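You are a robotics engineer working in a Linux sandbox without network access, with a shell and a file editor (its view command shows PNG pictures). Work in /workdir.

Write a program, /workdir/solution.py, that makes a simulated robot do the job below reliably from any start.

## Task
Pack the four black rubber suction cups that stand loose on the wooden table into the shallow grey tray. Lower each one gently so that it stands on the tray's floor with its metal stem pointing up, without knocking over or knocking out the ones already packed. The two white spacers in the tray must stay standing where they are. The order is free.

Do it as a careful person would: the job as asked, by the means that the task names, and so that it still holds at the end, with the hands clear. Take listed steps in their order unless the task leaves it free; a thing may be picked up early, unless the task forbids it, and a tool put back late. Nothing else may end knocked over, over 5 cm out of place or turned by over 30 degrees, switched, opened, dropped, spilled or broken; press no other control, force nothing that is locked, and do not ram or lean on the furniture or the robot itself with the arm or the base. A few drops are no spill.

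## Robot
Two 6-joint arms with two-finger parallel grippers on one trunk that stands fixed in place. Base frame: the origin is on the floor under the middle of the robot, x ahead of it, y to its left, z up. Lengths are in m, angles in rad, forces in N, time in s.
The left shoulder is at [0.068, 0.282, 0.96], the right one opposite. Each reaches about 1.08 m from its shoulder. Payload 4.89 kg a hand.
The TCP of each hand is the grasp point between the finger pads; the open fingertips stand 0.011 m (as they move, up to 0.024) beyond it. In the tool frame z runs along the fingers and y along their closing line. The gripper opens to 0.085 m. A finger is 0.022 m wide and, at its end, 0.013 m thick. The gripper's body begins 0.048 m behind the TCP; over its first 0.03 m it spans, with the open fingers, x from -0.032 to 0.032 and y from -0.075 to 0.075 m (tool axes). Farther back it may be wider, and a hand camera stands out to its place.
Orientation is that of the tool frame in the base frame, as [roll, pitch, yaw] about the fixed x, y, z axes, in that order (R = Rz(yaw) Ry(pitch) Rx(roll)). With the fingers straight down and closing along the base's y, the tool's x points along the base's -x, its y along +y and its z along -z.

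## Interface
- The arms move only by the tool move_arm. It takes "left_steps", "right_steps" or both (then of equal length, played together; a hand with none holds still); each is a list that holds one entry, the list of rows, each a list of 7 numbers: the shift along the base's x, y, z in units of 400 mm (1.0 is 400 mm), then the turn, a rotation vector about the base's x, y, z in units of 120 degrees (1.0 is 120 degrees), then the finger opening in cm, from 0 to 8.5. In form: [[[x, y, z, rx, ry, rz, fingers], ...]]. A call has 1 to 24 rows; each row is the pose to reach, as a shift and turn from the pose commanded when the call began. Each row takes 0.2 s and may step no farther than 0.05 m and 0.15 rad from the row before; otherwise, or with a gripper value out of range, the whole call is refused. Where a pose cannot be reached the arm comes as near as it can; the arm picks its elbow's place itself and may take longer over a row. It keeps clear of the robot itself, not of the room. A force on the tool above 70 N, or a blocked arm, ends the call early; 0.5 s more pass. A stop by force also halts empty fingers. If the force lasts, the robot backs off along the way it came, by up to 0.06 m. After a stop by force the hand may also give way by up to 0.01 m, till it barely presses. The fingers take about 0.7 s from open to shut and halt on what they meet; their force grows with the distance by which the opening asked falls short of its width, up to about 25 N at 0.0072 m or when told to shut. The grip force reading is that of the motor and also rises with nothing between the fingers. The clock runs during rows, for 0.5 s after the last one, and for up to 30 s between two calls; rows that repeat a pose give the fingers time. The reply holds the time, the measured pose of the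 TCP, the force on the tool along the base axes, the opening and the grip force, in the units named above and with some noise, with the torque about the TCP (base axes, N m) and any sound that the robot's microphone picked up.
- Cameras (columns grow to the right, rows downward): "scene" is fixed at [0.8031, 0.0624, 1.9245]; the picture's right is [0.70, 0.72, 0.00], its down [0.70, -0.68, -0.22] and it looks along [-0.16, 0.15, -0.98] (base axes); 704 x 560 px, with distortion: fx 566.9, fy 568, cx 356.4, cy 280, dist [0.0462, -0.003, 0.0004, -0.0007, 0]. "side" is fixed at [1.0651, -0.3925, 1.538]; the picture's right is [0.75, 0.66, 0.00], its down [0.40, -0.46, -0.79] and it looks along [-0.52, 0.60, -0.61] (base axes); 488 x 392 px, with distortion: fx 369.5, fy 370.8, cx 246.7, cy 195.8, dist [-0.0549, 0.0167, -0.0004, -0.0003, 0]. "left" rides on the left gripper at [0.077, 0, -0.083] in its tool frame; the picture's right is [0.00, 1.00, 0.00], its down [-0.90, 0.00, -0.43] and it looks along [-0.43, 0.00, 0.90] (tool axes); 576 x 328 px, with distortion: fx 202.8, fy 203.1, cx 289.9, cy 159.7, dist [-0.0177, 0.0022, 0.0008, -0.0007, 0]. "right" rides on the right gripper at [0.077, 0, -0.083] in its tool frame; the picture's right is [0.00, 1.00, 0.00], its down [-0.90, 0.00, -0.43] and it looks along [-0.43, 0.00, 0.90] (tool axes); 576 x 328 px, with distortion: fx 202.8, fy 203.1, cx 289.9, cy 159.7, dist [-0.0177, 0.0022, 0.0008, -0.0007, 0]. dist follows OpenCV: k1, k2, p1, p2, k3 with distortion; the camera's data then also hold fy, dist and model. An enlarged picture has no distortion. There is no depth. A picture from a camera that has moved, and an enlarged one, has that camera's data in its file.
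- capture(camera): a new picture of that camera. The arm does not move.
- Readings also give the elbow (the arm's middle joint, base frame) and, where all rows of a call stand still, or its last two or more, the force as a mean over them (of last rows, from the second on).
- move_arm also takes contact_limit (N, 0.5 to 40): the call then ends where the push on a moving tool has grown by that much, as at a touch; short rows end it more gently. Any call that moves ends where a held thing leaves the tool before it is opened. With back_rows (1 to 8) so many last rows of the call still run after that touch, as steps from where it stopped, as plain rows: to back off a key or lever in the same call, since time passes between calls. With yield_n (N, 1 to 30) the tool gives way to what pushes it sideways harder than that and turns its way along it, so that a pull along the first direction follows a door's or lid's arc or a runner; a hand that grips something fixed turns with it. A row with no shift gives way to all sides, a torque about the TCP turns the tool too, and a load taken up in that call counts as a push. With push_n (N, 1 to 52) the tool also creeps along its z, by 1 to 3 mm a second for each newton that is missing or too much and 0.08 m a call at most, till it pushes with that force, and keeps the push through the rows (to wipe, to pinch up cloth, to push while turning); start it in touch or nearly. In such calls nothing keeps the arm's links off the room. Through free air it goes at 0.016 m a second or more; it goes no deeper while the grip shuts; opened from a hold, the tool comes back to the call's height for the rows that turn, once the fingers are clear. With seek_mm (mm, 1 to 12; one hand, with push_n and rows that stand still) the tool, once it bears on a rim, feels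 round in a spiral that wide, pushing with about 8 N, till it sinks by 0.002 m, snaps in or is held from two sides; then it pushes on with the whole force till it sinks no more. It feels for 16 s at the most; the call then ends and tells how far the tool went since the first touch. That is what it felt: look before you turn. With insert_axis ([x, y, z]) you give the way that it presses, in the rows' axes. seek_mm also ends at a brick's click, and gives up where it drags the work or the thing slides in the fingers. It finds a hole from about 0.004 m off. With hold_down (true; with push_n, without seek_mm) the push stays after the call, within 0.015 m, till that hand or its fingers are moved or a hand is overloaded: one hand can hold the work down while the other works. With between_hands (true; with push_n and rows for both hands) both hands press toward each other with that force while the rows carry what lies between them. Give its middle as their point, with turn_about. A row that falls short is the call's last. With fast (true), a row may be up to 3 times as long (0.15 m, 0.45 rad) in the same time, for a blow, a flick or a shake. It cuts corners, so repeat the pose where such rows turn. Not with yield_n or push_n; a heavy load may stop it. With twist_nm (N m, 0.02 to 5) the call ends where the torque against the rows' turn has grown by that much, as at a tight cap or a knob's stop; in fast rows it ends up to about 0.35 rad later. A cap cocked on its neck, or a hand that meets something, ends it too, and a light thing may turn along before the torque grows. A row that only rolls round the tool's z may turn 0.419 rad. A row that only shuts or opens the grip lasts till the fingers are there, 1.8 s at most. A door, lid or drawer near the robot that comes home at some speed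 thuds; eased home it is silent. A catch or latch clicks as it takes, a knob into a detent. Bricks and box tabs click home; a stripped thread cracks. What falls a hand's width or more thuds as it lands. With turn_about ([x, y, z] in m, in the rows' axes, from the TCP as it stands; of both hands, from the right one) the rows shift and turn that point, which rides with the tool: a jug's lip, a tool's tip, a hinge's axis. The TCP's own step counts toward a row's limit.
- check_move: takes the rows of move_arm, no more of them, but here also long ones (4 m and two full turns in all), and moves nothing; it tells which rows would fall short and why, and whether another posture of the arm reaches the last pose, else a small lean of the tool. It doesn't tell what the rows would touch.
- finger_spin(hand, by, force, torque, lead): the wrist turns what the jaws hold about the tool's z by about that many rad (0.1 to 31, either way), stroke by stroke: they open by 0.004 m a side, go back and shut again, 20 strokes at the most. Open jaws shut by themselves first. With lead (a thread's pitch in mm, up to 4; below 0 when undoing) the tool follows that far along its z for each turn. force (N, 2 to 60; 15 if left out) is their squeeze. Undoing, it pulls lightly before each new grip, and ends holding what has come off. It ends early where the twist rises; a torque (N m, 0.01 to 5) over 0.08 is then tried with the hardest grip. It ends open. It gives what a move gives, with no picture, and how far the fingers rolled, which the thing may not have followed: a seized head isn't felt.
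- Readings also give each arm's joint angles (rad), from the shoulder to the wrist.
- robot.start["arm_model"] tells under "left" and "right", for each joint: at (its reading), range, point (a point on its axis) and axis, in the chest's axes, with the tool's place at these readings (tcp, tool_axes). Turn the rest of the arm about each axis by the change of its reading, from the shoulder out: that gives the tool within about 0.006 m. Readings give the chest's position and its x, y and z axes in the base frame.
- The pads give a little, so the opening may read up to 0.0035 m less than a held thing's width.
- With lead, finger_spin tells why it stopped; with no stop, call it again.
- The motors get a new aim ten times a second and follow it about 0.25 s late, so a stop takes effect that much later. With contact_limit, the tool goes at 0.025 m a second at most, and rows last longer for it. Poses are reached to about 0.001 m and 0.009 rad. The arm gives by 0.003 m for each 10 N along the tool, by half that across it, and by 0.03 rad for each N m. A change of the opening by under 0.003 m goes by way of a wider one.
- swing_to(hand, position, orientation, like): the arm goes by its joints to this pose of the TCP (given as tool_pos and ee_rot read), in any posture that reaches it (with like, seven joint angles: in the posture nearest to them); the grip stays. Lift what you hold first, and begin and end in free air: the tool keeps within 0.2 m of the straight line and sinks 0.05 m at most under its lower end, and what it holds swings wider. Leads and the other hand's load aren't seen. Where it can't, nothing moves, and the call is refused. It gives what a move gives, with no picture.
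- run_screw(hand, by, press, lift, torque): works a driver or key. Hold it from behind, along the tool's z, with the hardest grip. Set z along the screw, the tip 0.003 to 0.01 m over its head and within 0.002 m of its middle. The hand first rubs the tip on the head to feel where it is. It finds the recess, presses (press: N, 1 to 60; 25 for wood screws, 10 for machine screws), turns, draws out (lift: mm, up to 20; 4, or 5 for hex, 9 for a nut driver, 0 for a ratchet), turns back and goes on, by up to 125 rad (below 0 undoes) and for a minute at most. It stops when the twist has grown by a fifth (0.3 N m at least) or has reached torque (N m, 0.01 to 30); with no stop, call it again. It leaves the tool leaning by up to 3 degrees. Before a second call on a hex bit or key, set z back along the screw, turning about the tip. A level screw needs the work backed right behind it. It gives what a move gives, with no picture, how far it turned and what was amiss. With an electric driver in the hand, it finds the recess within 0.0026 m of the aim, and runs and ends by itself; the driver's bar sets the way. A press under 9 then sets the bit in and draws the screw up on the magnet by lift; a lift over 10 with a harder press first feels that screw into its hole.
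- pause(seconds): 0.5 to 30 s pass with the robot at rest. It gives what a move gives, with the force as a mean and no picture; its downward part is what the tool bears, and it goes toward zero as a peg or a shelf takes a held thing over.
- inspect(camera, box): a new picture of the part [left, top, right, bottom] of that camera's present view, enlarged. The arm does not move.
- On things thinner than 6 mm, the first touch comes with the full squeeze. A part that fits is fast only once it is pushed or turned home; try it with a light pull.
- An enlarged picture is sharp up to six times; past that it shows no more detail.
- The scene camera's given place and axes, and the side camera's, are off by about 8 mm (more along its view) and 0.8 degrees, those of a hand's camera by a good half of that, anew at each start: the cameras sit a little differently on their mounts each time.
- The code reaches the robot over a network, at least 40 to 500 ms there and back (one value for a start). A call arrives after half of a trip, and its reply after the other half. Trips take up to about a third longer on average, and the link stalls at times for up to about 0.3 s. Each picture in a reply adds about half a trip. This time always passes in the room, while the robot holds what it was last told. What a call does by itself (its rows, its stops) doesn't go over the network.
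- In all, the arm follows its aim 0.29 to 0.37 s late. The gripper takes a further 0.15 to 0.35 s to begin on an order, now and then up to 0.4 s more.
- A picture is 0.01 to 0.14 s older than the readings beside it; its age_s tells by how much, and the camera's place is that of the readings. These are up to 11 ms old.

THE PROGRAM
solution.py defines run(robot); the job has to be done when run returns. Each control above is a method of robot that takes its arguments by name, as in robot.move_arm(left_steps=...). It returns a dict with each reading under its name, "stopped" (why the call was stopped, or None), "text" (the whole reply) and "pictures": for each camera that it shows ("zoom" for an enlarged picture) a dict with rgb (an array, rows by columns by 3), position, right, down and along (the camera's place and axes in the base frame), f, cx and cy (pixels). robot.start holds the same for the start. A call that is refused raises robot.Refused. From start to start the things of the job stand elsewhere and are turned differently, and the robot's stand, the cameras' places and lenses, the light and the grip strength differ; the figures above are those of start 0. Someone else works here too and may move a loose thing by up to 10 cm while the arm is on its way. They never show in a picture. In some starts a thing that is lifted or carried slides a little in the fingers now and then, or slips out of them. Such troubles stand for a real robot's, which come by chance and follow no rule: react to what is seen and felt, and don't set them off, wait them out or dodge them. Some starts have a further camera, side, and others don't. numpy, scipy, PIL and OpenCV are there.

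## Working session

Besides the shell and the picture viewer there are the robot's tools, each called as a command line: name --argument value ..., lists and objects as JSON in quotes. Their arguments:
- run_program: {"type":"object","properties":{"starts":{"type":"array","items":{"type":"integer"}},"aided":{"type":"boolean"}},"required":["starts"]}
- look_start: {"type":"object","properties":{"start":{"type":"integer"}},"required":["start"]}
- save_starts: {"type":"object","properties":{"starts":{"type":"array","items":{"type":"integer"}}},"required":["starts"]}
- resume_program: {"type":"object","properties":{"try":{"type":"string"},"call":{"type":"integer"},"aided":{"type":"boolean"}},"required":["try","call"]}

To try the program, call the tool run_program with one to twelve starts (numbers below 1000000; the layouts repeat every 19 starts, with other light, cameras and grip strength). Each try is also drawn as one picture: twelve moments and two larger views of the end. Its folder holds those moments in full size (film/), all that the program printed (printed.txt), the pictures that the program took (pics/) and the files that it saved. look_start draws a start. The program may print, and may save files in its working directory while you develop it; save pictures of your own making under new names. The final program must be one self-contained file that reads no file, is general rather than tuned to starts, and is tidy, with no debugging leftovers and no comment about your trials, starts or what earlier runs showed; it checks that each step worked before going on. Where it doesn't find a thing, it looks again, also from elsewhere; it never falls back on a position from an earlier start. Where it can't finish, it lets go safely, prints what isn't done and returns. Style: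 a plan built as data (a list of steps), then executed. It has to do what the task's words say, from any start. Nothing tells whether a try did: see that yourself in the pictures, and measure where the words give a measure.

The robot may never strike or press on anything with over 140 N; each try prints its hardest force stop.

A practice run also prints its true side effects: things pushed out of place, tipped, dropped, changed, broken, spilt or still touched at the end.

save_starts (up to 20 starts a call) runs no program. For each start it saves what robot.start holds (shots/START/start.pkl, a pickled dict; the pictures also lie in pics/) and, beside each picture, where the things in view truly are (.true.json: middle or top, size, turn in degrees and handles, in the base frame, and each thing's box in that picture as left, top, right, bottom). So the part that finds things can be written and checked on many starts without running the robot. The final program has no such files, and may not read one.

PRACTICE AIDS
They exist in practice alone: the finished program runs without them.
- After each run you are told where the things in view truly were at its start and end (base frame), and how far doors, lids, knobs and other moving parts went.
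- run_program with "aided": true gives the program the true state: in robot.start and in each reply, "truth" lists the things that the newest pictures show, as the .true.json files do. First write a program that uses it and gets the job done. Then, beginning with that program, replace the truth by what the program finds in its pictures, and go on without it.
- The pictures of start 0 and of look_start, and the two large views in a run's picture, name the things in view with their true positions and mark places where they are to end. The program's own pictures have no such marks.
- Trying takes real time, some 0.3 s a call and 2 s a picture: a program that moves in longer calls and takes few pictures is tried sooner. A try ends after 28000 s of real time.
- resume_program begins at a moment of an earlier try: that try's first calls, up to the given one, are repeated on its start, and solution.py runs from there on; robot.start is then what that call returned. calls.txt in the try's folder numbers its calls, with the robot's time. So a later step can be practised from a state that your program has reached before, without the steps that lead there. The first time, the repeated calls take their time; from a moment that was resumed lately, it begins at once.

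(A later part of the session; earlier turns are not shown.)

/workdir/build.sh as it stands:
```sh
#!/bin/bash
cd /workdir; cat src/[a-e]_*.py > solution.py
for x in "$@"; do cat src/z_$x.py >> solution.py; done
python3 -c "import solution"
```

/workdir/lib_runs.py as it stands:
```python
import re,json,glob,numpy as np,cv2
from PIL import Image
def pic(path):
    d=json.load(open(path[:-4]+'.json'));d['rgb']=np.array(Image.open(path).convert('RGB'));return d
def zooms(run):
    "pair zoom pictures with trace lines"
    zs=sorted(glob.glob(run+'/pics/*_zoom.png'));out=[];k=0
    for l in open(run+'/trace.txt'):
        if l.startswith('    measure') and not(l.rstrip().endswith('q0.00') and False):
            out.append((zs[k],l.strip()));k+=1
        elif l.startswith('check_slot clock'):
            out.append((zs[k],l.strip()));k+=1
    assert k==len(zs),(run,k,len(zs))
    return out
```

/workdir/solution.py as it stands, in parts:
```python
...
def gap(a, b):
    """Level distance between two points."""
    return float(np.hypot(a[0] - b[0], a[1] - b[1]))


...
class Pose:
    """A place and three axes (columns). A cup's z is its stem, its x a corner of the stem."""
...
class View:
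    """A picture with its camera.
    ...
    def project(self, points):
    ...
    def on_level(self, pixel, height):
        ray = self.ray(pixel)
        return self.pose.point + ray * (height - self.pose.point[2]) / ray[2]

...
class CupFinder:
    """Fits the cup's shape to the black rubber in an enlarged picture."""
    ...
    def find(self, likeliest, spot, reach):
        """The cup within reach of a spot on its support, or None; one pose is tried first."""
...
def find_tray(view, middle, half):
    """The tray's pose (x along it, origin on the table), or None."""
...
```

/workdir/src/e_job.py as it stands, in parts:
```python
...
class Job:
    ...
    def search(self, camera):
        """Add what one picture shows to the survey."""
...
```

run_program --starts '[1000,20417,35218,48123,77777,123456,250001,333333,480912,654321,812345,999999]'

```text
start 1000: the program ran to its end; ended at 247 s after 132 calls; force stops 0; side effects: none; picture: runs/018_start1000/film.png
truly, at the start (base frame, m): spare suction cup middle [0.683, 0.515, 0.934], turned -116.0 degrees; seal tray top [0.7, 0.112, 0.924], turned -90.0 degrees; spare suction cup middle [0.811, 0.343, 0.934], turned 6.0 degrees; spare suction cup middle [0.584, 0.031, 0.934], turned -159.0 degrees; spare suction cup middle [0.768, -0.158, 0.934], turned -92.0 degrees; white nylon spacer middle [0.725, 0.197, 0.936], turned -90.0 degrees; white nylon spacer middle [0.675, 0.027, 0.936], turned -90.0 degrees; roller wheel middle [0.83, 0.55, 0.936], turned to 0.0 degrees (shut 0.0, open 360.0); brass thumb nut middle [0.68, -0.208, 0.928], turned -90.0 degrees; grey seal tray middle [0.7, 0.112, 0.927], turned -90.0 degrees; seam roller middle [0.838, 0.638, 0.934], turned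 -90.0 degrees
truly, at the end (base frame, m): spare suction cup middle [0.683, 0.17, 0.938], turned -172.0 degrees; seal tray top [0.7, 0.112, 0.924], turned -90.0 degrees; spare suction cup middle [0.718, 0.13, 0.938], turned 6.0 degrees; spare suction cup middle [0.682, 0.092, 0.938], turned -178.0 degrees; spare suction cup middle [0.716, 0.051, 0.938], turned -54.0 degrees; white nylon spacer middle [0.725, 0.197, 0.936], turned -90.0 degrees; white nylon spacer middle [0.675, 0.027, 0.936], turned -90.0 degrees
truly, parts that move: roller wheel turns from 0 (shut) to 360 (open) degrees: 0 at the start, 0 to 0 on the way, 0 at the end
reach_for_cup: the cup is not seen where it was
All four cups stand in the tray.

start 20417: the program ran to its end; ended at 220 s after 123 calls; force stops 0; side effects: none; picture: runs/018_start20417/film.png
truly, at the start (base frame, m): spare suction cup middle [0.608, 0.334, 0.934], turned -66.0 degrees; seal tray top [0.75, 0.234, 0.924], turned -90.0 degrees; spare suction cup middle [0.859, 0.292, 0.934], turned 128.0 degrees; spare suction cup middle [0.825, -0.055, 0.934], turned 133.0 degrees; spare suction cup middle [0.855, 0.123, 0.934], turned 13.0 degrees; white nylon spacer middle [0.775, 0.319, 0.936], turned -90.0 degrees; white nylon spacer middle [0.725, 0.149, 0.936], turned -90.0 degrees; grey seal tray middle [0.75, 0.234, 0.927], turned -90.0 degrees
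truly, at the end (base frame, m): spare suction cup middle [0.733, 0.291, 0.938], turned -41.0 degrees; seal tray top [0.75, 0.234, 0.924], turned -90.0 degrees; spare suction cup middle [0.769, 0.252, 0.938], turned 138.0 degrees; spare suction cup middle [0.769, 0.176, 0.938], turned 131.0 degrees; spare suction cup middle [0.733, 0.214, 0.938], turned 14.0 degrees; white nylon spacer middle [0.775, 0.319, 0.936], turned -90.0 degrees; white nylon spacer middle [0.725, 0.149, 0.936], turned -90.0 degrees
truly, parts that move: roller wheel turns from 0 (shut) to 360 (open) degrees: 0 at the start, 0 to 0 on the way, 0 at the end
reach_for_cup: the cup is not seen where it was
All four cups stand in the tray.

start 35218: the program ran to its end; ended at 220 s after 106 calls; force stops 0; side effects: none; picture: runs/018_start35218/film.png
truly, at the start (base frame, m): spare suction cup middle [0.608, 0.334, 0.934], turned -66.0 degrees; seal tray top [0.75, 0.234, 0.924], turned -90.0 degrees; spare suction cup middle [0.859, 0.292, 0.934], turned 128.0 degrees; spare suction cup middle [0.825, -0.055, 0.934], turned 133.0 degrees; spare suction cup middle [0.855, 0.123, 0.934], turned 13.0 degrees; white nylon spacer middle [0.775, 0.319, 0.936], turned -90.0 degrees; white nylon spacer middle [0.725, 0.149, 0.936], turned -90.0 degrees; brass thumb nut middle [0.73, -0.086, 0.928], turned -90.0 degrees; grey seal tray middle [0.75, 0.234, 0.927], turned -90.0 degrees
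truly, at the end (base frame, m): spare suction cup middle [0.733, 0.291, 0.938], turned -41.0 degrees; seal tray top [0.749, 0.234, 0.924], turned -90.0 degrees; spare suction cup middle [0.768, 0.252, 0.938], turned 136.0 degrees; spare suction cup middle [0.769, 0.174, 0.938], turned 129.0 degrees; spare suction cup middle [0.732, 0.213, 0.938], turned 12.0 degrees; white nylon spacer middle [0.774, 0.319, 0.936], turned -90.0 degrees; white nylon spacer middle [0.724, 0.149, 0.936], turned -90.0 degrees
truly, parts that move: roller wheel turns from 0 (shut) to 360 (open) degrees: 0 at the start, 0 to 0 on the way, 0 at the end
All four cups stand in the tray.

start 48123: the program ran to its end; ended at 211 s after 113 calls; force stops 0; side effects: none; picture: runs/018_start48123/film.png
truly, at the start (base frame, m): spare suction cup middle [0.675, 0.057, 0.934], turned -38.0 degrees; seal tray top [0.7, -0.095, 0.924], turned -90.0 degrees; spare suction cup middle [0.66, 0.188, 0.934], turned 94.0 degrees; spare suction cup middle [0.67, -0.283, 0.934], turned -60.0 degrees; spare suction cup middle [0.54, -0.26, 0.934], turned 68.0 degrees; white nylon spacer middle [0.725, -0.01, 0.936], turned -90.0 degrees; white nylon spacer middle [0.675, -0.18, 0.936], turned -90.0 degrees; brass thumb nut middle [0.68, -0.415, 0.928], turned -90.0 degrees; grey seal tray middle [0.7, -0.095, 0.927], turned -90.0 degrees
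truly, at the end (base frame, m): spare suction cup middle [0.72, -0.077, 0.938], turned -63.0 degrees; seal tray top [0.7, -0.095, 0.924], turned -90.0 degrees; spare suction cup middle [0.682, -0.038, 0.938], turned 61.0 degrees; spare suction cup middle [0.719, -0.155, 0.938], turned -69.0 degrees; spare suction cup middle [0.683, -0.115, 0.938], turned 59.0 degrees; white nylon spacer middle [0.725, -0.01, 0.936], turned -90.0 degrees; white nylon spacer middle [0.675, -0.18, 0.936], turned -90.0 degrees; brass thumb nut middle [0.68, -0.415, 0.928], turned -90.0 degrees
truly, parts that move: roller wheel turns from 0 (shut) to 360 (open) degrees: 0 at the start, 0 to 0 on the way, 0 at the end
All four cups stand in the tray.

start 77777: the program ran to its end; ended at 224 s after 122 calls; force stops 0; side effects: none; picture: runs/018_start77777/film.png
truly, at the start (base frame, m): spare suction cup middle [0.894, 0.409, 0.934], turned 151.0 degrees; seal tray top [0.75, 0.2, 0.924], turned -90.0 degrees; spare suction cup middle [0.658, 0.216, 0.934], turned 168.0 degrees; spare suction cup middle [0.871, -0.038, 0.934], turned -159.0 degrees; spare suction cup middle [0.762, -0.025, 0.934], turned 28.0 degrees; white nylon spacer middle [0.775, 0.285, 0.936], turned -90.0 degrees; white nylon spacer middle [0.725, 0.115, 0.936], turned -90.0 degrees; brass thumb nut middle [0.73, -0.12, 0.928], turned -90.0 degrees
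truly, at the end (base frame, m): spare suction cup middle [0.769, 0.219, 0.938], turned 134.0 degrees; seal tray top [0.751, 0.2, 0.924], turned -90.0 degrees; spare suction cup middle [0.733, 0.258, 0.938], turned -164.0 degrees; spare suction cup middle [0.771, 0.14, 0.938], turned -159.0 degrees; spare suction cup middle [0.733, 0.178, 0.938], turned 70.0 degrees; white nylon spacer middle [0.776, 0.285, 0.936], turned -90.0 degrees; white nylon spacer middle [0.726, 0.115, 0.936], turned -90.0 degrees
truly, parts that move: roller wheel turns from 0 (shut) to 360 (open) degrees: 0 at the start, 0 to 0 on the way, 0 at the end
reach_for_cup: the cup is not seen where it was
All four cups stand in the tray.

start 123456: the program ran to its end; ended at 219 s after 105 calls; force stops 0; side effects: none; picture: runs/018_start123456/film.png
truly, at the start (base frame, m): spare suction cup middle [0.598, 0.07, 0.934], turned 42.0 degrees; seal tray top [0.75, 0.063, 0.924], turned -90.0 degrees; spare suction cup middle [0.893, 0.446, 0.934], turned -111.0 degrees; spare suction cup middle [0.57, -0.277, 0.934], turned -83.0 degrees; spare suction cup middle [0.613, -0.134, 0.934], turned -94.0 degrees; white nylon spacer middle [0.775, 0.148, 0.936], turned -90.0 degrees; white nylon spacer middle [0.725, -0.022, 0.936], turned -90.0 degrees; brass thumb nut middle [0.73, -0.257, 0.928], turned -90.0 degrees; grey seal tray middle [0.75, 0.063, 0.927], turned -90.0 degrees
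truly, at the end (base frame, m): spare suction cup middle [0.769, 0.079, 0.938], turned 65.0 degrees; seal tray top [0.75, 0.063, 0.924], turned -90.0 degrees; spare suction cup middle [0.732, 0.118, 0.938], turned -100.0 degrees; spare suction cup middle [0.769, 0.002, 0.938], turned -44.0 degrees; spare suction cup middle [0.733, 0.039, 0.938], turned -60.0 degrees; white nylon spacer middle [0.775, 0.148, 0.936], turned -90.0 degrees; white nylon spacer middle [0.725, -0.022, 0.936], turned -90.0 degrees
truly, parts that move: roller wheel turns from 0 (shut) to 360 (open) degrees: 0 at the start, 0 to 0 on the way, 0 at the end
All four cups stand in the tray.

start 250001: the program ran to its end; ended at 303 s after 158 calls; force stops 0; side effects: none; picture: runs/018_start250001/film.png
truly, at the start (base frame, m): spare suction cup middle [0.675, 0.549, 0.934], turned 128.0 degrees; seal tray top [0.75, 0.174, 0.924], turned -90.0 degrees; spare suction cup middle [0.821, 0.543, 0.934], turned -125.0 degrees; spare suction cup middle [0.7, -0.096, 0.934], turned 3.0 degrees; spare suction cup middle [0.858, -0.173, 0.934], turned 45.0 degrees; white nylon spacer middle [0.775, 0.259, 0.936], turned -90.0 degrees; white nylon spacer middle [0.725, 0.089, 0.936], turned -90.0 degrees; grey seal tray middle [0.75, 0.174, 0.927], turned -90.0 degrees
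truly, at the end (base frame, m): spare suction cup middle [0.73, 0.232, 0.938], turned 74.0 degrees; seal tray top [0.75, 0.174, 0.924], turned -90.0 degrees; spare suction cup middle [0.768, 0.193, 0.938], turned -167.0 degrees; spare suction cup middle [0.733, 0.153, 0.938], turned 6.0 degrees; spare suction cup middle [0.769, 0.114, 0.938], turned 67.0 degrees; white nylon spacer middle [0.775, 0.259, 0.936], turned -90.0 degrees; white nylon spacer middle [0.725, 0.089, 0.936], turned -90.0 degrees
truly, parts that move: roller wheel turns from 0 (shut) to 360 (open) degrees: 0 at the start, 0 to 0 on the way, 0 at the end
reach_for_cup: the cup is not seen where it was
carry_cup: stopped in row 8 (right hand): the held thing left the tool; the commanded pose is now the measured one
All four cups stand in the tray.

start 333333: the program ran to its end; ended at 230 s after 108 calls; force stops 0; side effects: none; picture: runs/018_start333333/film.png
truly, at the start (base frame, m): spare suction cup middle [0.779, 0.175, 0.934], turned -168.0 degrees; seal tray top [0.75, -0.243, 0.924], turned -90.0 degrees; spare suction cup middle [0.743, 0.112, 0.934], turned 104.0 degrees; spare suction cup middle [0.623, -0.6, 0.934], turned 20.0 degrees; spare suction cup middle [0.808, -0.511, 0.934], turned 136.0 degrees; white nylon spacer middle [0.775, -0.158, 0.936], turned -90.0 degrees; white nylon spacer middle [0.725, -0.328, 0.936], turned -90.0 degrees; brass thumb nut middle [0.73, -0.563, 0.928], turned -90.0 degrees; grey seal tray middle [0.75, -0.243, 0.927], turned -90.0 degrees
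truly, at the end (base frame, m): spare suction cup middle [0.734, -0.188, 0.938], turned 170.0 degrees; seal tray top [0.75, -0.243, 0.924], turned -90.0 degrees; spare suction cup middle [0.769, -0.226, 0.938], turned 106.0 degrees; spare suction cup middle [0.732, -0.265, 0.938], turned 43.0 degrees; spare suction cup middle [0.769, -0.303, 0.938], turned 159.0 degrees; white nylon spacer middle [0.775, -0.158, 0.936], turned -90.0 degrees; white nylon spacer middle [0.725, -0.328, 0.936], turned -90.0 degrees
truly, parts that move: roller wheel turns from 0 (shut) to 360 (open) degrees: 0 at the start, 0 to 0 on the way, 0 at the end
All four cups stand in the tray.

start 480912: the program ran to its end; ended at 215 s after 121 calls; force stops 0; side effects: none; picture: runs/018_start480912/film.png
truly, at the start (base frame, m): spare suction cup middle [0.86, 0.269, 0.934], turned 115.0 degrees; seal tray top [0.75, 0.174, 0.924], turned -90.0 degrees; spare suction cup middle [0.671, 0.4, 0.934], turned -166.0 degrees; spare suction cup middle [0.844, -0.043, 0.934], turned -116.0 degrees; spare suction cup middle [0.871, 0.127, 0.934], turned -108.0 degrees; white nylon spacer middle [0.775, 0.259, 0.936], turned -90.0 degrees; white nylon spacer middle [0.725, 0.089, 0.936], turned -90.0 degrees; brass thumb nut middle [0.73, -0.146, 0.928], turned -90.0 degrees; grey seal tray middle [0.75, 0.174, 0.927], turned -90.0 degrees; roller wheel middle [0.88, 0.55, 0.936], turned to 0.0 degrees (shut 0.0, open 360.0)
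truly, at the end (base frame, m): spare suction cup middle [0.769, 0.193, 0.938], turned 132.0 degrees; seal tray top [0.751, 0.174, 0.924], turned -90.0 degrees; spare suction cup middle [0.732, 0.231, 0.938], turned -166.0 degrees; spare suction cup middle [0.769, 0.115, 0.938], turned -98.0 degrees; spare suction cup middle [0.732, 0.153, 0.938], turned -111.0 degrees; white nylon spacer middle [0.776, 0.259, 0.936], turned -90.0 degrees; white nylon spacer middle [0.726, 0.089, 0.936], turned -90.0 degrees
truly, parts that move: roller wheel turns from 0 (shut) to 360 (open) degrees: 0 at the start, 0 to 0 on the way, 0 at the end
reach_for_cup: the cup is not seen where it was
All four cups stand in the tray.

start 654321: the program ran to its end; ended at 244 s after 117 calls; force stops 0; side effects: none; picture: runs/018_start654321/film.png
truly, at the start (base frame, m): spare suction cup middle [0.675, 0.549, 0.934], turned 128.0 degrees; seal tray top [0.75, 0.174, 0.924], turned -90.0 degrees; spare suction cup middle [0.821, 0.543, 0.934], turned -125.0 degrees; spare suction cup middle [0.7, -0.096, 0.934], turned 3.0 degrees; spare suction cup middle [0.858, -0.173, 0.934], turned 45.0 degrees; white nylon spacer middle [0.775, 0.259, 0.936], turned -90.0 degrees; white nylon spacer middle [0.725, 0.089, 0.936], turned -90.0 degrees; brass thumb nut middle [0.73, -0.146, 0.928], turned -90.0 degrees; grey seal tray middle [0.75, 0.174, 0.927], turned -90.0 degrees
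truly, at the end (base frame, m): spare suction cup middle [0.732, 0.233, 0.938], turned 75.0 degrees; seal tray top [0.75, 0.174, 0.924], turned -90.0 degrees; spare suction cup middle [0.768, 0.195, 0.938], turned -169.0 degrees; spare suction cup middle [0.733, 0.155, 0.938], turned 7.0 degrees; spare suction cup middle [0.77, 0.116, 0.938], turned 66.0 degrees; white nylon spacer middle [0.775, 0.259, 0.936], turned -90.0 degrees; white nylon spacer middle [0.725, 0.089, 0.936], turned -90.0 degrees
truly, parts that move: roller wheel turns from 0 (shut) to 360 (open) degrees: 0 at the start, 0 to 0 on the way, 0 at the end
All four cups stand in the tray.

start 812345: the program ran to its end; ended at 191 s after 105 calls; force stops 0; side effects: none; picture: runs/018_start812345/film.png
truly, at the start (base frame, m): spare suction cup middle [0.603, 0.133, 0.934], turned 164.0 degrees; seal tray top [0.75, 0.155, 0.924], turned -90.0 degrees; spare suction cup middle [0.824, 0.529, 0.934], turned -90.0 degrees; spare suction cup middle [0.758, -0.104, 0.934], turned 179.0 degrees; spare suction cup middle [0.666, -0.121, 0.934], turned 28.0 degrees; white nylon spacer middle [0.775, 0.24, 0.936], turned -90.0 degrees; white nylon spacer middle [0.725, 0.07, 0.936], turned -90.0 degrees; brass thumb nut middle [0.73, -0.165, 0.928], turned -90.0 degrees; grey seal tray middle [0.75, 0.155, 0.927], turned -90.0 degrees
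truly, at the end (base frame, m): spare suction cup middle [0.768, 0.175, 0.938], turned -170.0 degrees; seal tray top [0.75, 0.155, 0.924], turned -90.0 degrees; spare suction cup middle [0.731, 0.213, 0.938], turned -107.0 degrees; spare suction cup middle [0.768, 0.097, 0.938], turned -161.0 degrees; spare suction cup middle [0.732, 0.135, 0.938], turned 67.0 degrees; white nylon spacer middle [0.775, 0.24, 0.936], turned -90.0 degrees; white nylon spacer middle [0.725, 0.07, 0.936], turned -90.0 degrees
truly, parts that move: roller wheel turns from 0 (shut) to 360 (open) degrees: 0 at the start, 0 to 0 on the way, 0 at the end
All four cups stand in the tray.

start 999999: the program ran to its end; ended at 242 s after 121 calls; force stops 0; side effects: none; picture: runs/018_start999999/film.png
truly, at the start (base frame, m): spare suction cup middle [0.894, 0.409, 0.934], turned 151.0 degrees; seal tray top [0.75, 0.2, 0.924], turned -90.0 degrees; spare suction cup middle [0.658, 0.216, 0.934], turned 168.0 degrees; spare suction cup middle [0.871, -0.038, 0.934], turned -159.0 degrees; spare suction cup middle [0.762, -0.025, 0.934], turned 28.0 degrees; white nylon spacer middle [0.775, 0.285, 0.936], turned -90.0 degrees; white nylon spacer middle [0.725, 0.115, 0.936], turned -90.0 degrees; brass thumb nut middle [0.73, -0.12, 0.928], turned -90.0 degrees; grey seal tray middle [0.75, 0.2, 0.927], turned -90.0 degrees
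truly, at the end (base frame, m): spare suction cup middle [0.77, 0.219, 0.938], turned 118.0 degrees; seal tray top [0.75, 0.2, 0.924], turned -90.0 degrees; spare suction cup middle [0.731, 0.258, 0.938], turned -166.0 degrees; spare suction cup middle [0.769, 0.14, 0.938], turned -158.0 degrees; spare suction cup middle [0.733, 0.18, 0.938], turned 70.0 degrees; white nylon spacer middle [0.775, 0.285, 0.936], turned -90.0 degrees; white nylon spacer middle [0.725, 0.115, 0.936], turned -90.0 degrees
truly, parts that move: roller wheel turns from 0 (shut) to 360 (open) degrees: 0 at the start, 0 to 0 on the way, 0 at the end
reach_for_cup: the cup is not seen where it was
All four cups stand in the tray.
```

run_program --starts '[19001,38002,57004,76005,95006,190007,380008,570009,760014,950017]'

```text
start 19001: the program ran to its end; ended at 221 s after 118 calls; force stops 0; side effects: none; picture: runs/019_start19001/film.png
truly, at the start (base frame, m): spare suction cup middle [0.704, 0.198, 0.934], turned 123.0 degrees; seal tray top [0.8, -0.135, 0.924], turned -90.0 degrees; spare suction cup middle [0.874, 0.178, 0.934], turned -139.0 degrees; spare suction cup middle [0.866, -0.503, 0.934], turned -175.0 degrees; spare suction cup middle [0.837, -0.427, 0.934], turned 145.0 degrees; white nylon spacer middle [0.825, -0.05, 0.936], turned -90.0 degrees; white nylon spacer middle [0.775, -0.22, 0.936], turned -90.0 degrees; brass thumb nut middle [0.78, -0.455, 0.928], turned -90.0 degrees
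truly, at the end (base frame, m): spare suction cup middle [0.783, -0.079, 0.938], turned 115.0 degrees; seal tray top [0.801, -0.135, 0.924], turned -90.0 degrees; spare suction cup middle [0.818, -0.117, 0.938], turned 176.0 degrees; spare suction cup middle [0.82, -0.194, 0.938], turned -132.0 degrees; spare suction cup middle [0.784, -0.157, 0.938], turned 170.0 degrees; white nylon spacer middle [0.826, -0.05, 0.936], turned -90.0 degrees; white nylon spacer middle [0.776, -0.22, 0.936], turned -90.0 degrees
truly, parts that move: roller wheel turns from 0 (shut) to 360 (open) degrees: 0 at the start, 0 to 0 on the way, 0 at the end
All four cups stand in the tray.

start 38002: the program ran to its end; ended at 231 s after 119 calls; force stops 0; side effects: none; picture: runs/019_start38002/film.png
truly, at the start (base frame, m): spare suction cup middle [0.625, -0.14, 0.934], turned 38.0 degrees; seal tray top [0.8, -0.227, 0.924], turned -90.0 degrees; spare suction cup middle [0.65, 0.074, 0.934], turned -73.0 degrees; spare suction cup middle [0.679, -0.381, 0.934], turned 27.0 degrees; spare suction cup middle [0.775, -0.611, 0.934], turned -121.0 degrees; white nylon spacer middle [0.825, -0.142, 0.936], turned -90.0 degrees; white nylon spacer middle [0.775, -0.312, 0.936], turned -90.0 degrees; brass thumb nut middle [0.78, -0.547, 0.928], turned -90.0 degrees; grey seal tray middle [0.8, -0.227, 0.927], turned -90.0 degrees
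truly, at the end (base frame, m): spare suction cup middle [0.818, -0.209, 0.938], turned 47.0 degrees; seal tray top [0.8, -0.227, 0.924], turned -90.0 degrees; spare suction cup middle [0.782, -0.17, 0.938], turned -71.0 degrees; spare suction cup middle [0.782, -0.247, 0.938], turned 43.0 degrees; spare suction cup middle [0.819, -0.287, 0.938], turned -79.0 degrees; white nylon spacer middle [0.825, -0.142, 0.936], turned -90.0 degrees; white nylon spacer middle [0.775, -0.312, 0.936], turned -90.0 degrees
reach_for_cup: the cup is not seen where it was
All four cups stand in the tray.

start 57004: the program ran to its end; ended at 203 s after 106 calls; force stops 0; side effects: none; picture: runs/019_start57004/film.png
truly, at the start (base frame, m): spare suction cup middle [0.742, 0.342, 0.934], turned 21.0 degrees; seal tray top [0.678, 0.05, 0.924], turned -90.0 degrees; spare suction cup middle [0.823, 0.373, 0.934], turned 29.0 degrees; spare suction cup middle [0.683, -0.141, 0.934], turned -3.0 degrees; spare suction cup middle [0.571, -0.243, 0.934], turned 79.0 degrees; white nylon spacer middle [0.703, 0.135, 0.936], turned -90.0 degrees; white nylon spacer middle [0.653, -0.035, 0.936], turned -90.0 degrees; roller wheel middle [0.88, 0.6, 0.936], turned to 0.0 degrees (shut 0.0, open 360.0); brass thumb nut middle [0.658, -0.27, 0.928], turned -90.0 degrees; grey seal tray middle [0.678, 0.05, 0.927], turned -90.0 degrees
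truly, at the end (base frame, m): spare suction cup middle [0.66, 0.106, 0.938], turned 18.0 degrees; seal tray top [0.678, 0.05, 0.924], turned -90.0 degrees; spare suction cup middle [0.696, 0.067, 0.938], turned 1.0 degrees; spare suction cup middle [0.695, -0.009, 0.938], turned 11.0 degrees; spare suction cup middle [0.66, 0.029, 0.938], turned 118.0 degrees; white nylon spacer middle [0.703, 0.135, 0.936], turned -90.0 degrees; white nylon spacer middle [0.653, -0.035, 0.936], turned -90.0 degrees; brass thumb nut middle [0.658, -0.27, 0.928], turned -90.0 degrees
truly, parts that move: roller wheel turns from 0 (shut) to 360 (open) degrees: 0 at the start, 0 to 0 on the way, 0 at the end
All four cups stand in the tray.

start 76005: the program ran to its end; ended at 183 s after 86 calls; force stops 0; side effects: none; picture: runs/019_start76005/film.png
truly, at the start (base frame, m): spare suction cup middle [0.582, 0.158, 0.934], turned -32.0 degrees; seal tray top [0.7, -0.072, 0.924], turned -90.0 degrees; spare suction cup middle [0.821, 0.026, 0.934], turned 10.0 degrees; spare suction cup middle [0.694, -0.478, 0.934], turned 78.0 degrees; spare suction cup middle [0.67, -0.248, 0.934], turned -156.0 degrees; white nylon spacer middle [0.725, 0.013, 0.936], turned -90.0 degrees; white nylon spacer middle [0.675, -0.157, 0.936], turned -90.0 degrees; brass thumb nut middle [0.68, -0.392, 0.928], turned -90.0 degrees; grey seal tray middle [0.7, -0.072, 0.927], turned -90.0 degrees
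truly, at the end (base frame, m): spare suction cup middle [0.582, 0.158, 0.934], turned -32.0 degrees; seal tray top [0.7, -0.072, 0.924], turned -90.0 degrees; spare suction cup middle [0.821, 0.026, 0.934], turned 10.0 degrees; spare suction cup middle [0.694, -0.478, 0.934], turned 78.0 degrees; spare suction cup middle [0.67, -0.248, 0.934], turned -156.0 degrees; white nylon spacer middle [0.725, 0.013, 0.936], turned -90.0 degrees; white nylon spacer middle [0.675, -0.157, 0.936], turned -90.0 degrees; brass thumb nut middle [0.68, -0.392, 0.928], turned -90.0 degrees
inspect_tray: the table was not felt where it was seen
inspect_tray: the table was not felt where it was seen
inspect_tray: the table was not felt where it was seen
inspect_tray: the table was not felt where it was seen
Not done: only 0 of 4 cups are seen standing in the tray; only 0 of 2 spacers are seen standing in the tray

start 95006: the program ran to its end; ended at 203 s after 106 calls; force stops 0; side effects: none; picture: runs/019_start95006/film.png
truly, at the start (base frame, m): spare suction cup middle [0.643, 0.027, 0.934], turned -86.0 degrees; seal tray top [0.8, -0.124, 0.924], turned -90.0 degrees; spare suction cup middle [0.716, 0.134, 0.934], turned -87.0 degrees; spare suction cup middle [0.62, -0.402, 0.934], turned 162.0 degrees; spare suction cup middle [0.872, -0.553, 0.934], turned -35.0 degrees; white nylon spacer middle [0.825, -0.039, 0.936], turned -90.0 degrees; white nylon spacer middle [0.775, -0.209, 0.936], turned -90.0 degrees; brass thumb nut middle [0.78, -0.444, 0.928], turned -90.0 degrees; grey seal tray middle [0.8, -0.124, 0.927], turned -90.0 degrees
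truly, at the end (base frame, m): spare suction cup middle [0.821, -0.111, 0.938], turned -127.0 degrees; seal tray top [0.8, -0.124, 0.924], turned -90.0 degrees; spare suction cup middle [0.785, -0.071, 0.938], turned -125.0 degrees; spare suction cup middle [0.784, -0.15, 0.938], turned 171.0 degrees; spare suction cup middle [0.822, -0.189, 0.938], turned -13.0 degrees; white nylon spacer middle [0.825, -0.039, 0.936], turned -90.0 degrees; white nylon spacer middle [0.775, -0.209, 0.936], turned -90.0 degrees
All four cups stand in the tray.

start 190007: the program ran to its end; ended at 246 s after 110 calls; force stops 0; side effects: none; picture: runs/019_start190007/film.png
truly, at the start (base frame, m): spare suction cup middle [0.869, 0.433, 0.934], turned 25.0 degrees; seal tray top [0.75, 0.124, 0.924], turned -90.0 degrees; spare suction cup middle [0.701, 0.517, 0.934], turned -21.0 degrees; spare suction cup middle [0.79, -0.048, 0.934], turned 80.0 degrees; spare suction cup middle [0.664, -0.279, 0.934], turned 175.0 degrees; white nylon spacer middle [0.775, 0.209, 0.936], turned -90.0 degrees; white nylon spacer middle [0.725, 0.039, 0.936], turned -90.0 degrees; brass thumb nut middle [0.73, -0.196, 0.928], turned -90.0 degrees; grey seal tray middle [0.75, 0.124, 0.927], turned -90.0 degrees
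truly, at the end (base frame, m): spare suction cup middle [0.768, 0.143, 0.938], turned 10.0 degrees; seal tray top [0.75, 0.124, 0.924], turned -90.0 degrees; spare suction cup middle [0.732, 0.182, 0.938], turned -50.0 degrees; spare suction cup middle [0.732, 0.104, 0.938], turned 63.0 degrees; spare suction cup middle [0.769, 0.064, 0.938], turned -163.0 degrees; white nylon spacer middle [0.775, 0.209, 0.936], turned -90.0 degrees; white nylon spacer middle [0.725, 0.039, 0.936], turned -90.0 degrees
truly, parts that move: roller wheel turns from 0 (shut) to 360 (open) degrees: 0 at the start, 0 to 0 on the way, 0 at the end
All four cups stand in the tray.

start 380008: the program ran to its end; ended at 269 s after 135 calls; force stops 0; side effects: none; picture: runs/019_start380008/film.png
truly, at the start (base frame, m): spare suction cup middle [0.84, 0.204, 0.934], turned -44.0 degrees; seal tray top [0.75, -0.15, 0.924], turned -90.0 degrees; spare suction cup middle [0.587, 0.083, 0.934], turned -57.0 degrees; spare suction cup middle [0.735, -0.581, 0.934], turned -118.0 degrees; spare suction cup middle [0.748, -0.387, 0.934], turned -47.0 degrees; white nylon spacer middle [0.775, -0.065, 0.936], turned -90.0 degrees; white nylon spacer middle [0.725, -0.235, 0.936], turned -90.0 degrees; brass thumb nut middle [0.73, -0.47, 0.928], turned -90.0 degrees; grey seal tray middle [0.75, -0.15, 0.927], turned -90.0 degrees
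truly, at the end (base frame, m): spare suction cup middle [0.769, -0.13, 0.938], turned -68.0 degrees; seal tray top [0.75, -0.15, 0.924], turned -90.0 degrees; spare suction cup middle [0.732, -0.093, 0.938], turned -64.0 degrees; spare suction cup middle [0.77, -0.209, 0.938], turned -73.0 degrees; spare suction cup middle [0.733, -0.171, 0.938], turned -9.0 degrees; white nylon spacer middle [0.775, -0.065, 0.936], turned -90.0 degrees; white nylon spacer middle [0.725, -0.235, 0.936], turned -90.0 degrees; brass thumb nut middle [0.73, -0.47, 0.928], turned -90.0 degrees
truly, parts that move: roller wheel turns from 0 (shut) to 360 (open) degrees: 0 at the start, 0 to 0 on the way, 0 at the end
reach_for_cup: the cup is not seen where it was
All four cups stand in the tray.

start 570009: the program ran to its end; ended at 247 s after 126 calls; force stops 0; side effects: none; picture: runs/019_start570009/film.png
truly, at the start (base frame, m): spare suction cup middle [0.765, 0.397, 0.934], turned 70.0 degrees; seal tray top [0.75, 0.088, 0.924], turned -90.0 degrees; spare suction cup middle [0.592, 0.301, 0.934], turned 138.0 degrees; spare suction cup middle [0.849, -0.063, 0.934], turned 70.0 degrees; spare suction cup middle [0.85, 0.006, 0.934], turned 113.0 degrees; white nylon spacer middle [0.775, 0.173, 0.936], turned -90.0 degrees; white nylon spacer middle [0.725, 0.003, 0.936], turned -90.0 degrees; brass thumb nut middle [0.73, -0.232, 0.928], turned -90.0 degrees
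truly, at the end (base frame, m): spare suction cup middle [0.768, 0.105, 0.938], turned 66.0 degrees; seal tray top [0.75, 0.088, 0.924], turned -90.0 degrees; spare suction cup middle [0.733, 0.145, 0.938], turned 128.0 degrees; spare suction cup middle [0.769, 0.03, 0.938], turned 76.0 degrees; spare suction cup middle [0.733, 0.066, 0.938], turned 122.0 degrees; white nylon spacer middle [0.776, 0.173, 0.936], turned -90.0 degrees; white nylon spacer middle [0.725, 0.003, 0.936], turned -90.0 degrees
truly, parts that move: roller wheel turns from 0 (shut) to 360 (open) degrees: 0 at the start, 0 to 0 on the way, 0 at the end
reach_for_cup: the cup is not seen where it was
All four cups stand in the tray.

start 760014: the program ran to its end; ended at 312 s after 147 calls; force stops 0; side effects: none; picture: runs/019_start760014/film.png
truly, at the start (base frame, m): spare suction cup middle [0.762, 0.377, 0.934], turned -140.0 degrees; seal tray top [0.77, 0.0, 0.924], turned -90.0 degrees; spare suction cup middle [0.772, 0.191, 0.934], turned -109.0 degrees; spare suction cup middle [0.669, -0.308, 0.934], turned -45.0 degrees; spare suction cup middle [0.9, -0.012, 0.934], turned 61.0 degrees; white nylon spacer middle [0.795, 0.085, 0.936], turned -90.0 degrees; white nylon spacer middle [0.745, -0.085, 0.936], turned -90.0 degrees; brass thumb nut middle [0.75, -0.32, 0.928], turned -90.0 degrees; grey seal tray middle [0.77, 0.0, 0.927], turned -90.0 degrees
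truly, at the end (base frame, m): spare suction cup middle [0.755, 0.056, 0.938], turned -163.0 degrees; seal tray top [0.77, 0.0, 0.924], turned -90.0 degrees; spare suction cup middle [0.79, 0.017, 0.938], turned -118.0 degrees; spare suction cup middle [0.79, -0.06, 0.938], turned -3.0 degrees; spare suction cup middle [0.755, -0.023, 0.938], turned 57.0 degrees; white nylon spacer middle [0.795, 0.085, 0.936], turned -90.0 degrees; white nylon spacer middle [0.745, -0.085, 0.936], turned -90.0 degrees
truly, parts that move: roller wheel turns from 0 (shut) to 360 (open) degrees: 0 at the start, 0 to 0 on the way, 0 at the end
carry_cup: stopped in row 8 (left hand): the held thing left the tool; the commanded pose is now the measured one
All four cups stand in the tray.

start 950017: the program ran to its end; ended at 231 s after 122 calls; force stops 0; side effects: none; picture: runs/019_start950017/film.png
truly, at the start (base frame, m): spare suction cup middle [0.909, 0.24, 0.934], turned -89.0 degrees; seal tray top [0.8, -0.097, 0.924], turned -90.0 degrees; spare suction cup middle [0.842, 0.248, 0.934], turned 142.0 degrees; spare suction cup middle [0.719, -0.541, 0.934], turned 157.0 degrees; spare suction cup middle [0.816, -0.477, 0.934], turned 0.0 degrees; white nylon spacer middle [0.825, -0.012, 0.936], turned -90.0 degrees; white nylon spacer middle [0.775, -0.182, 0.936], turned -90.0 degrees; brass thumb nut middle [0.78, -0.417, 0.928], turned -90.0 degrees
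truly, at the end (base frame, m): spare suction cup middle [0.821, -0.083, 0.938], turned -124.0 degrees; seal tray top [0.801, -0.097, 0.924], turned -90.0 degrees; spare suction cup middle [0.782, -0.044, 0.938], turned 102.0 degrees; spare suction cup middle [0.821, -0.16, 0.938], turned 169.0 degrees; spare suction cup middle [0.784, -0.122, 0.938], turned 54.0 degrees; white nylon spacer middle [0.826, -0.012, 0.936], turned -90.0 degrees; white nylon spacer middle [0.776, -0.182, 0.936], turned -90.0 degrees
truly, parts that move: roller wheel turns from 0 (shut) to 360 (open) degrees: 0 at the start, 0 to 0 on the way, 0 at the end
All four cups stand in the tray.
```

```bash
cd /workdir && ./build.sh dev; sed -n 1,24p runs/019_start76005/calls.txt | tr '\n' ';'; python3 - <<'EOF'
import re,glob,numpy as np
out=[]
for f in sorted(glob.glob('runs/*/trace.txt')):
    L=open(f).read().split('\n')
    i=next((i for i,l in enumerate(L) if l.startswith('feel_level clock')),None)
    if i is None: continue
    z=eval(re.search(r'-> (\[.*?\])',L[i-1]).group(1))[2]
    s=float(re.search(r'level ([\d.]+)',next(l for l in L if l.startswith('survey'))).group(1))
    out.append((round(z-920,1),round(1000*s-920,1)))
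out=np.array(sorted(set(out)));print('\nhand error',out[:,0].std(),out[[0,1,2,3,-4,-3,-2,-1],0],'scene error',out[:,1].std(),out[:,1].min(),out[:,1].max())
EOF
```

```text
1 3.6 s move_arm;2 6.7 s move_arm;3 6.8 s capture;4 8.2 s inspect;5 8.7 s inspect;6 12.4 s inspect;7 12.9 s inspect;8 13.5 s inspect;9 19.9 s move_arm;10 20.1 s capture;11 20.4 s inspect;12 24.0 s move_arm;13 24.1 s capture;14 24.4 s inspect;15 27.0 s move_arm;16 31.3 s move_arm;17 31.4 s capture;18 31.7 s inspect;19 36.3 s move_arm;20 40.8 s move_arm;21 45.2 s move_arm;22 47.8 s move_arm;23 51.1 s move_arm;24 51.2 s capture;
hand error 5.007310397226332 [-11.5 -10.2 -10.1  -7.8   8.7   8.8   9.1   9.1] scene error 9.767137642163348 -21.0 18.7
```

run_program --starts '[76005]'

```text
start 76005: the program ran to its end; ended at 175 s after 86 calls; force stops 0; side effects: none; picture: runs/020_start76005/film.png
truly, at the start (base frame, m): spare suction cup middle [0.582, 0.158, 0.934], turned -32.0 degrees; seal tray top [0.7, -0.072, 0.924], turned -90.0 degrees; spare suction cup middle [0.821, 0.026, 0.934], turned 10.0 degrees; spare suction cup middle [0.694, -0.478, 0.934], turned 78.0 degrees; spare suction cup middle [0.67, -0.248, 0.934], turned -156.0 degrees; white nylon spacer middle [0.725, 0.013, 0.936], turned -90.0 degrees; white nylon spacer middle [0.675, -0.157, 0.936], turned -90.0 degrees; brass thumb nut middle [0.68, -0.392, 0.928], turned -90.0 degrees; grey seal tray middle [0.7, -0.072, 0.927], turned -90.0 degrees
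truly, at the end (base frame, m): spare suction cup middle [0.582, 0.158, 0.934], turned -32.0 degrees; seal tray top [0.7, -0.072, 0.924], turned -90.0 degrees; spare suction cup middle [0.821, 0.026, 0.934], turned 10.0 degrees; spare suction cup middle [0.694, -0.478, 0.934], turned 78.0 degrees; spare suction cup middle [0.67, -0.248, 0.934], turned -156.0 degrees; white nylon spacer middle [0.725, 0.013, 0.936], turned -90.0 degrees; white nylon spacer middle [0.675, -0.157, 0.936], turned -90.0 degrees; brass thumb nut middle [0.68, -0.392, 0.928], turned -90.0 degrees
inspect_tray: the table was not felt where it was seen
inspect_tray: the table was not felt where it was seen
inspect_tray: the table was not felt where it was seen
inspect_tray: the table was not felt where it was seen
Not done: only 0 of 4 cups are seen standing in the tray; only 0 of 2 spacers are seen standing in the tray
```

```bash
cd /workdir && head -24 runs/020_start76005/trace.txt | cut -c1-190
```

```text
    measure scene [682.1, -450.0, 960.0] -> [683.4, -475.4, 928.3] t0.8 y48 q1.00
    measure scene [816.1, -820.0, 960.0] -> None q0.24
    measure scene [658.1, -230.0, 960.0] -> [658.9, -249.8, 921.4] t1.0 y54 q1.00
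    measure scene [800.1, 32.0, 960.0] -> [808.8, 25.0, 918.9] t0.6 y40 q1.00
    measure scene [572.1, 156.0, 960.0] -> [569.2, 156.1, 923.2] t1.0 y58 q1.00
survey clock 6.7 cpu 6.6 level 0.9223 tray [688.8, -76.4, 922.3] 90.0 spacers [] loose [[683.7, -479.4], [658.9, -249.3], [808.2, 25.6], [569.2, 156.1]] packed 0
    measure right [660.9, -249.3, 922.3] -> [662.2, -247.3, 935.3] t1.0 y52 q1.00
    measure right [662.2, -241.3, 922.3] -> [663.9, -242.6, 935.1] t0.7 y54 q1.00
    measure right [661.9, -252.6, 922.3] -> [663.7, -252.7, 935.3] t1.0 y54 q1.00
feel_level clock 46.1 cpu 0.1 right [582.4, -290.5, 1025.7] w7.1 F[0.8, 0.1, -0.3] level 0.9223 tray [688.8, -76.4, 922.3] 90.0 spacers [] loose [[683.7, -479.4], [663.7, -252.7], [808.2, 25
calibrate clock 46.1 cpu 1.6 right [582.4, -290.5, 1025.7] w7.1 F[0.8, 0.1, -0.3] mount [0.0, 0.0, 0.0, 0.0, 0.0, 0.0]
inspect_tray clock 46.1 cpu 1.6 level 0.9223 tray [688.8, -76.4, 922.3] 90.0 spacers [] loose [[683.7, -479.4], [663.7, -252.7], [808.2, 25.6], [569.2, 156.1]] packed 0
inspect_tray: the table was not felt where it was seen
    measure scene [684.1, -474.0, 922.3] -> [683.5, -476.1, 927.3] t0.7 y48 q1.00
    measure scene [822.1, -862.0, 922.3] -> None q0.28
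    measure scene [660.1, -246.0, 922.3] -> [658.9, -249.1, 922.8] t0.9 y54 q1.00
    measure scene [808.1, 26.0, 922.3] -> [808.9, 24.9, 918.5] t0.6 y40 q1.00
    measure scene [570.1, 156.0, 922.3] -> [569.3, 156.1, 922.3] t1.2 y58 q1.00
survey clock 49.3 cpu 5.9 level 0.9223 tray [688.9, -76.4, 922.3] 90.1 spacers [] loose [[683.8, -479.3], [658.9, -249.2], [808.2, 25.5], [569.3, 156.1]] packed 0
    measure right [660.9, -247.2, 922.3] -> [662.5, -247.3, 935.1] t1.0 y54 q1.00
    measure right [662.5, -241.3, 922.3] -> [664.0, -242.6, 935.2] t0.7 y54 q1.00
    measure right [662.0, -252.6, 922.3] -> [663.8, -252.7, 935.2] t1.0 y54 q1.00
feel_level clock 88.3 cpu 0.0 right [581.5, -293.7, 1025.9] w8.6 F[-0.8, 0.5, 0.4] level 0.9223 tray [688.9, -76.4, 922.3] 90.1 spacers [] loose [[683.8, -479.3], [663.8, -252.7], [808.2, 25
calibrate clock 88.3 cpu 1.5 right [581.5, -293.7, 1025.9] w8.6 F[-0.8, 0.5, 0.4] mount [0.0, 0.0, 0.0, 0.0, 0.0, 0.0]
```

```bash
cd /workdir && cat > t_tail.py <<'EOF'
import sys,re,glob,numpy as np,json
import solution as S
from lib_runs import pic
from multiprocessing import Pool
def one(run):
    wides=[(p,json.load(open(p[:-4]+'.json'))) for p in sorted(glob.glob(run+'/pics/*_left.png')+glob.glob(run+'/pics/*_right.png'))]
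    mount={};k=0;out=[];tray=None
    for l in open(run+'/trace.txt'):
        if l.startswith('calibrate'): mount[l.split()[5]]=np.array(eval(re.search(r'mount (\[.*?\])',l).group(1)))/1000
        if l.startswith('inspect_tray clock'): tray=np.array(eval(re.search(r'tray (\[.*?\])',l).group(1)))/1000
        if l.startswith('check_tray clock'):
            h=l.split()[5];tcp=np.array(eval(re.search(r'(\[.*?\])',l).group(1)))/1000
            for j in range(k,len(wides)):
                p,d=wides[j]
                if h in p and abs(np.linalg.norm(np.array(d['position'])-tcp)-np.hypot(.077,.083))<0.001: k=j+1;break
            else: continue
            t=S.find_tray(S.View(pic(p),mount[h],S.FINGER_SLOPE),tray,0.2)
            out.append(S.gap(t.point,tray) if t else np.nan)
    return list(mount.values()),out
if __name__=='__main__':
    R=Pool(4).map(one,sorted(glob.glob('runs/01[2457]_*')))
    M=np.array([m for r in R for m in r[0]])*1000;G=np.array([g for r in R for g in r[1]])*1000
    print(len(M),'mount sd',M.std(0).round(1),'max',np.abs(M).max(0));print(len(G),'none',np.isnan(G).sum(),np.sort(G[~np.isnan(G)])[-10:].round(1),np.nanmedian(G))
EOF
OMP_NUM_THREADS=1 python3 t_tail.py
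cat > t_depth.py <<'EOF'
# first close look with a wrong depth
import re,glob,numpy as np,solution as S
from lib_runs import pic
from multiprocessing import Pool
def one(run):
    zs=sorted(glob.glob(run+'/pics/*_zoom.png'));L=[l for l in open(run+'/trace.txt') if l.startswith('    measure')]
    out=[]
    for kind in (('left','right'),('scene',)):
        i=next(i for i,l in enumerate(L) if l.split()[1] in kind and 'None' not in l)
        c=np.array(eval(re.search(r'-> (\[.*?\])',L[i]).group(1)))/1000;v=S.View(pic(zs[i]));f=S.CupFinder(v);row=[]
        for dz in ((-0.07,-0.05,-0.035,0.035,0.05,0.07) if 'left' in kind else (-0.15,-0.08,0.08,0.15)):
            spot=v.on_level(v.project(c),c[2]+dz);r=f.find(S.Pose(spot,np.eye(3)),spot,0.012)
            row.append(-99 if r is None else round(1000*np.linalg.norm(r.point-c)+np.degrees(r.tilt)//4*100))
        out.append(row)
    return out
if __name__=='__main__':
    for r in Pool(4).map(one,sorted(glob.glob('runs/017_*'))): print(r)
EOF
OMP_NUM_THREADS=1 python3 t_depth.py
```

```text
51 mount sd [3.  2.8 5.4 1.7 1.2 0.5] max [ 5.7  7.1 14.   5.1  3.6  1.8]
161 none 0 [4.  4.  4.1 4.1 4.1 4.3 4.8 5.2 6.5 6.6] 1.7138771532760224
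[[-99, 0, 0, 0, 0, -99], [0, 0, 0, 0]]
[[2, 0, 0, 0, 3802, 3802], [0, 0, 0, 0]]
[[1, 0, 0, 0, 101, 3802], [0, 0, 0, 0]]
[[4, 4, 4, 4, 104, -99], [-99, -99, -99, -99]]
[[0, 0, 0, 0, 101, 101], [0, 0, 0, 0]]
[[101, 0, 0, 0, 3902, -99], [0, 0, 0, 0]]
[[3602, 0, 0, 0, 3602, -99], [0, 0, 0, 0]]
[[1, 0, 0, 0, 3802, -99], [0, 0, 0, 0]]
[[0, 0, 0, 0, 101, 101], [1, 0, 0, 0]]
[[-99, 0, 0, 0, 202, -99], [0, 0, 0, 0]]
[[-99, 0, 0, 1, 3902, 203], [0, 0, 0, 0]]
[[101, 0, 0, 0, 101, -99], [0, 0, 0, 0]]
```

```bash
cd /workdir; ls; cat build.sh; cat ed.py; wc -l src/*.py
```

```text
build.sh
ed.py
exp1.py
explib.py
final_v3.py
geo.py
lib_runs.py
montage.py
pics
runs
shots
sight.pkl
solution.py
src
src_v1
src_v2
src_v3
start0
t_ba.py
t_depth.py
t_far.py
t_fit.py
t_gone.py
t_low.py
t_one.py
t_ov.py
t_reg.py
t_reg2.py
t_tail.py
t_wide.py
view
#!/bin/bash
cd /workdir; cat src/[a-e]_*.py > solution.py
for x in "$@"; do cat src/z_$x.py >> solution.py; done
python3 -c "import solution"
def sub(path,old,new):
    s=open(path).read();assert s.count(old)==1,(path,old,s.count(old));open(path,'w').write(s.replace(old,new))
def between(path,a,b,new):
    s=open(path).read();i=s.index(a);j=s.index(b,i) if b else len(s);open(path,'w').write(s[:i]+new+s[j:])
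A,B,C,D,E=['src/%s.py'%n for n in 'a_head b_vision c_robot d_plan e_job'.split()]
  142 src/a_head.py
  328 src/b_vision.py
  180 src/c_robot.py
  115 src/d_plan.py
  496 src/e_job.py
   14 src/z_blind.py
   44 src/z_dev.py
   29 src/z_drop.py
   22 src/z_far.py
   34 src/z_lay.py
 1404 total
```

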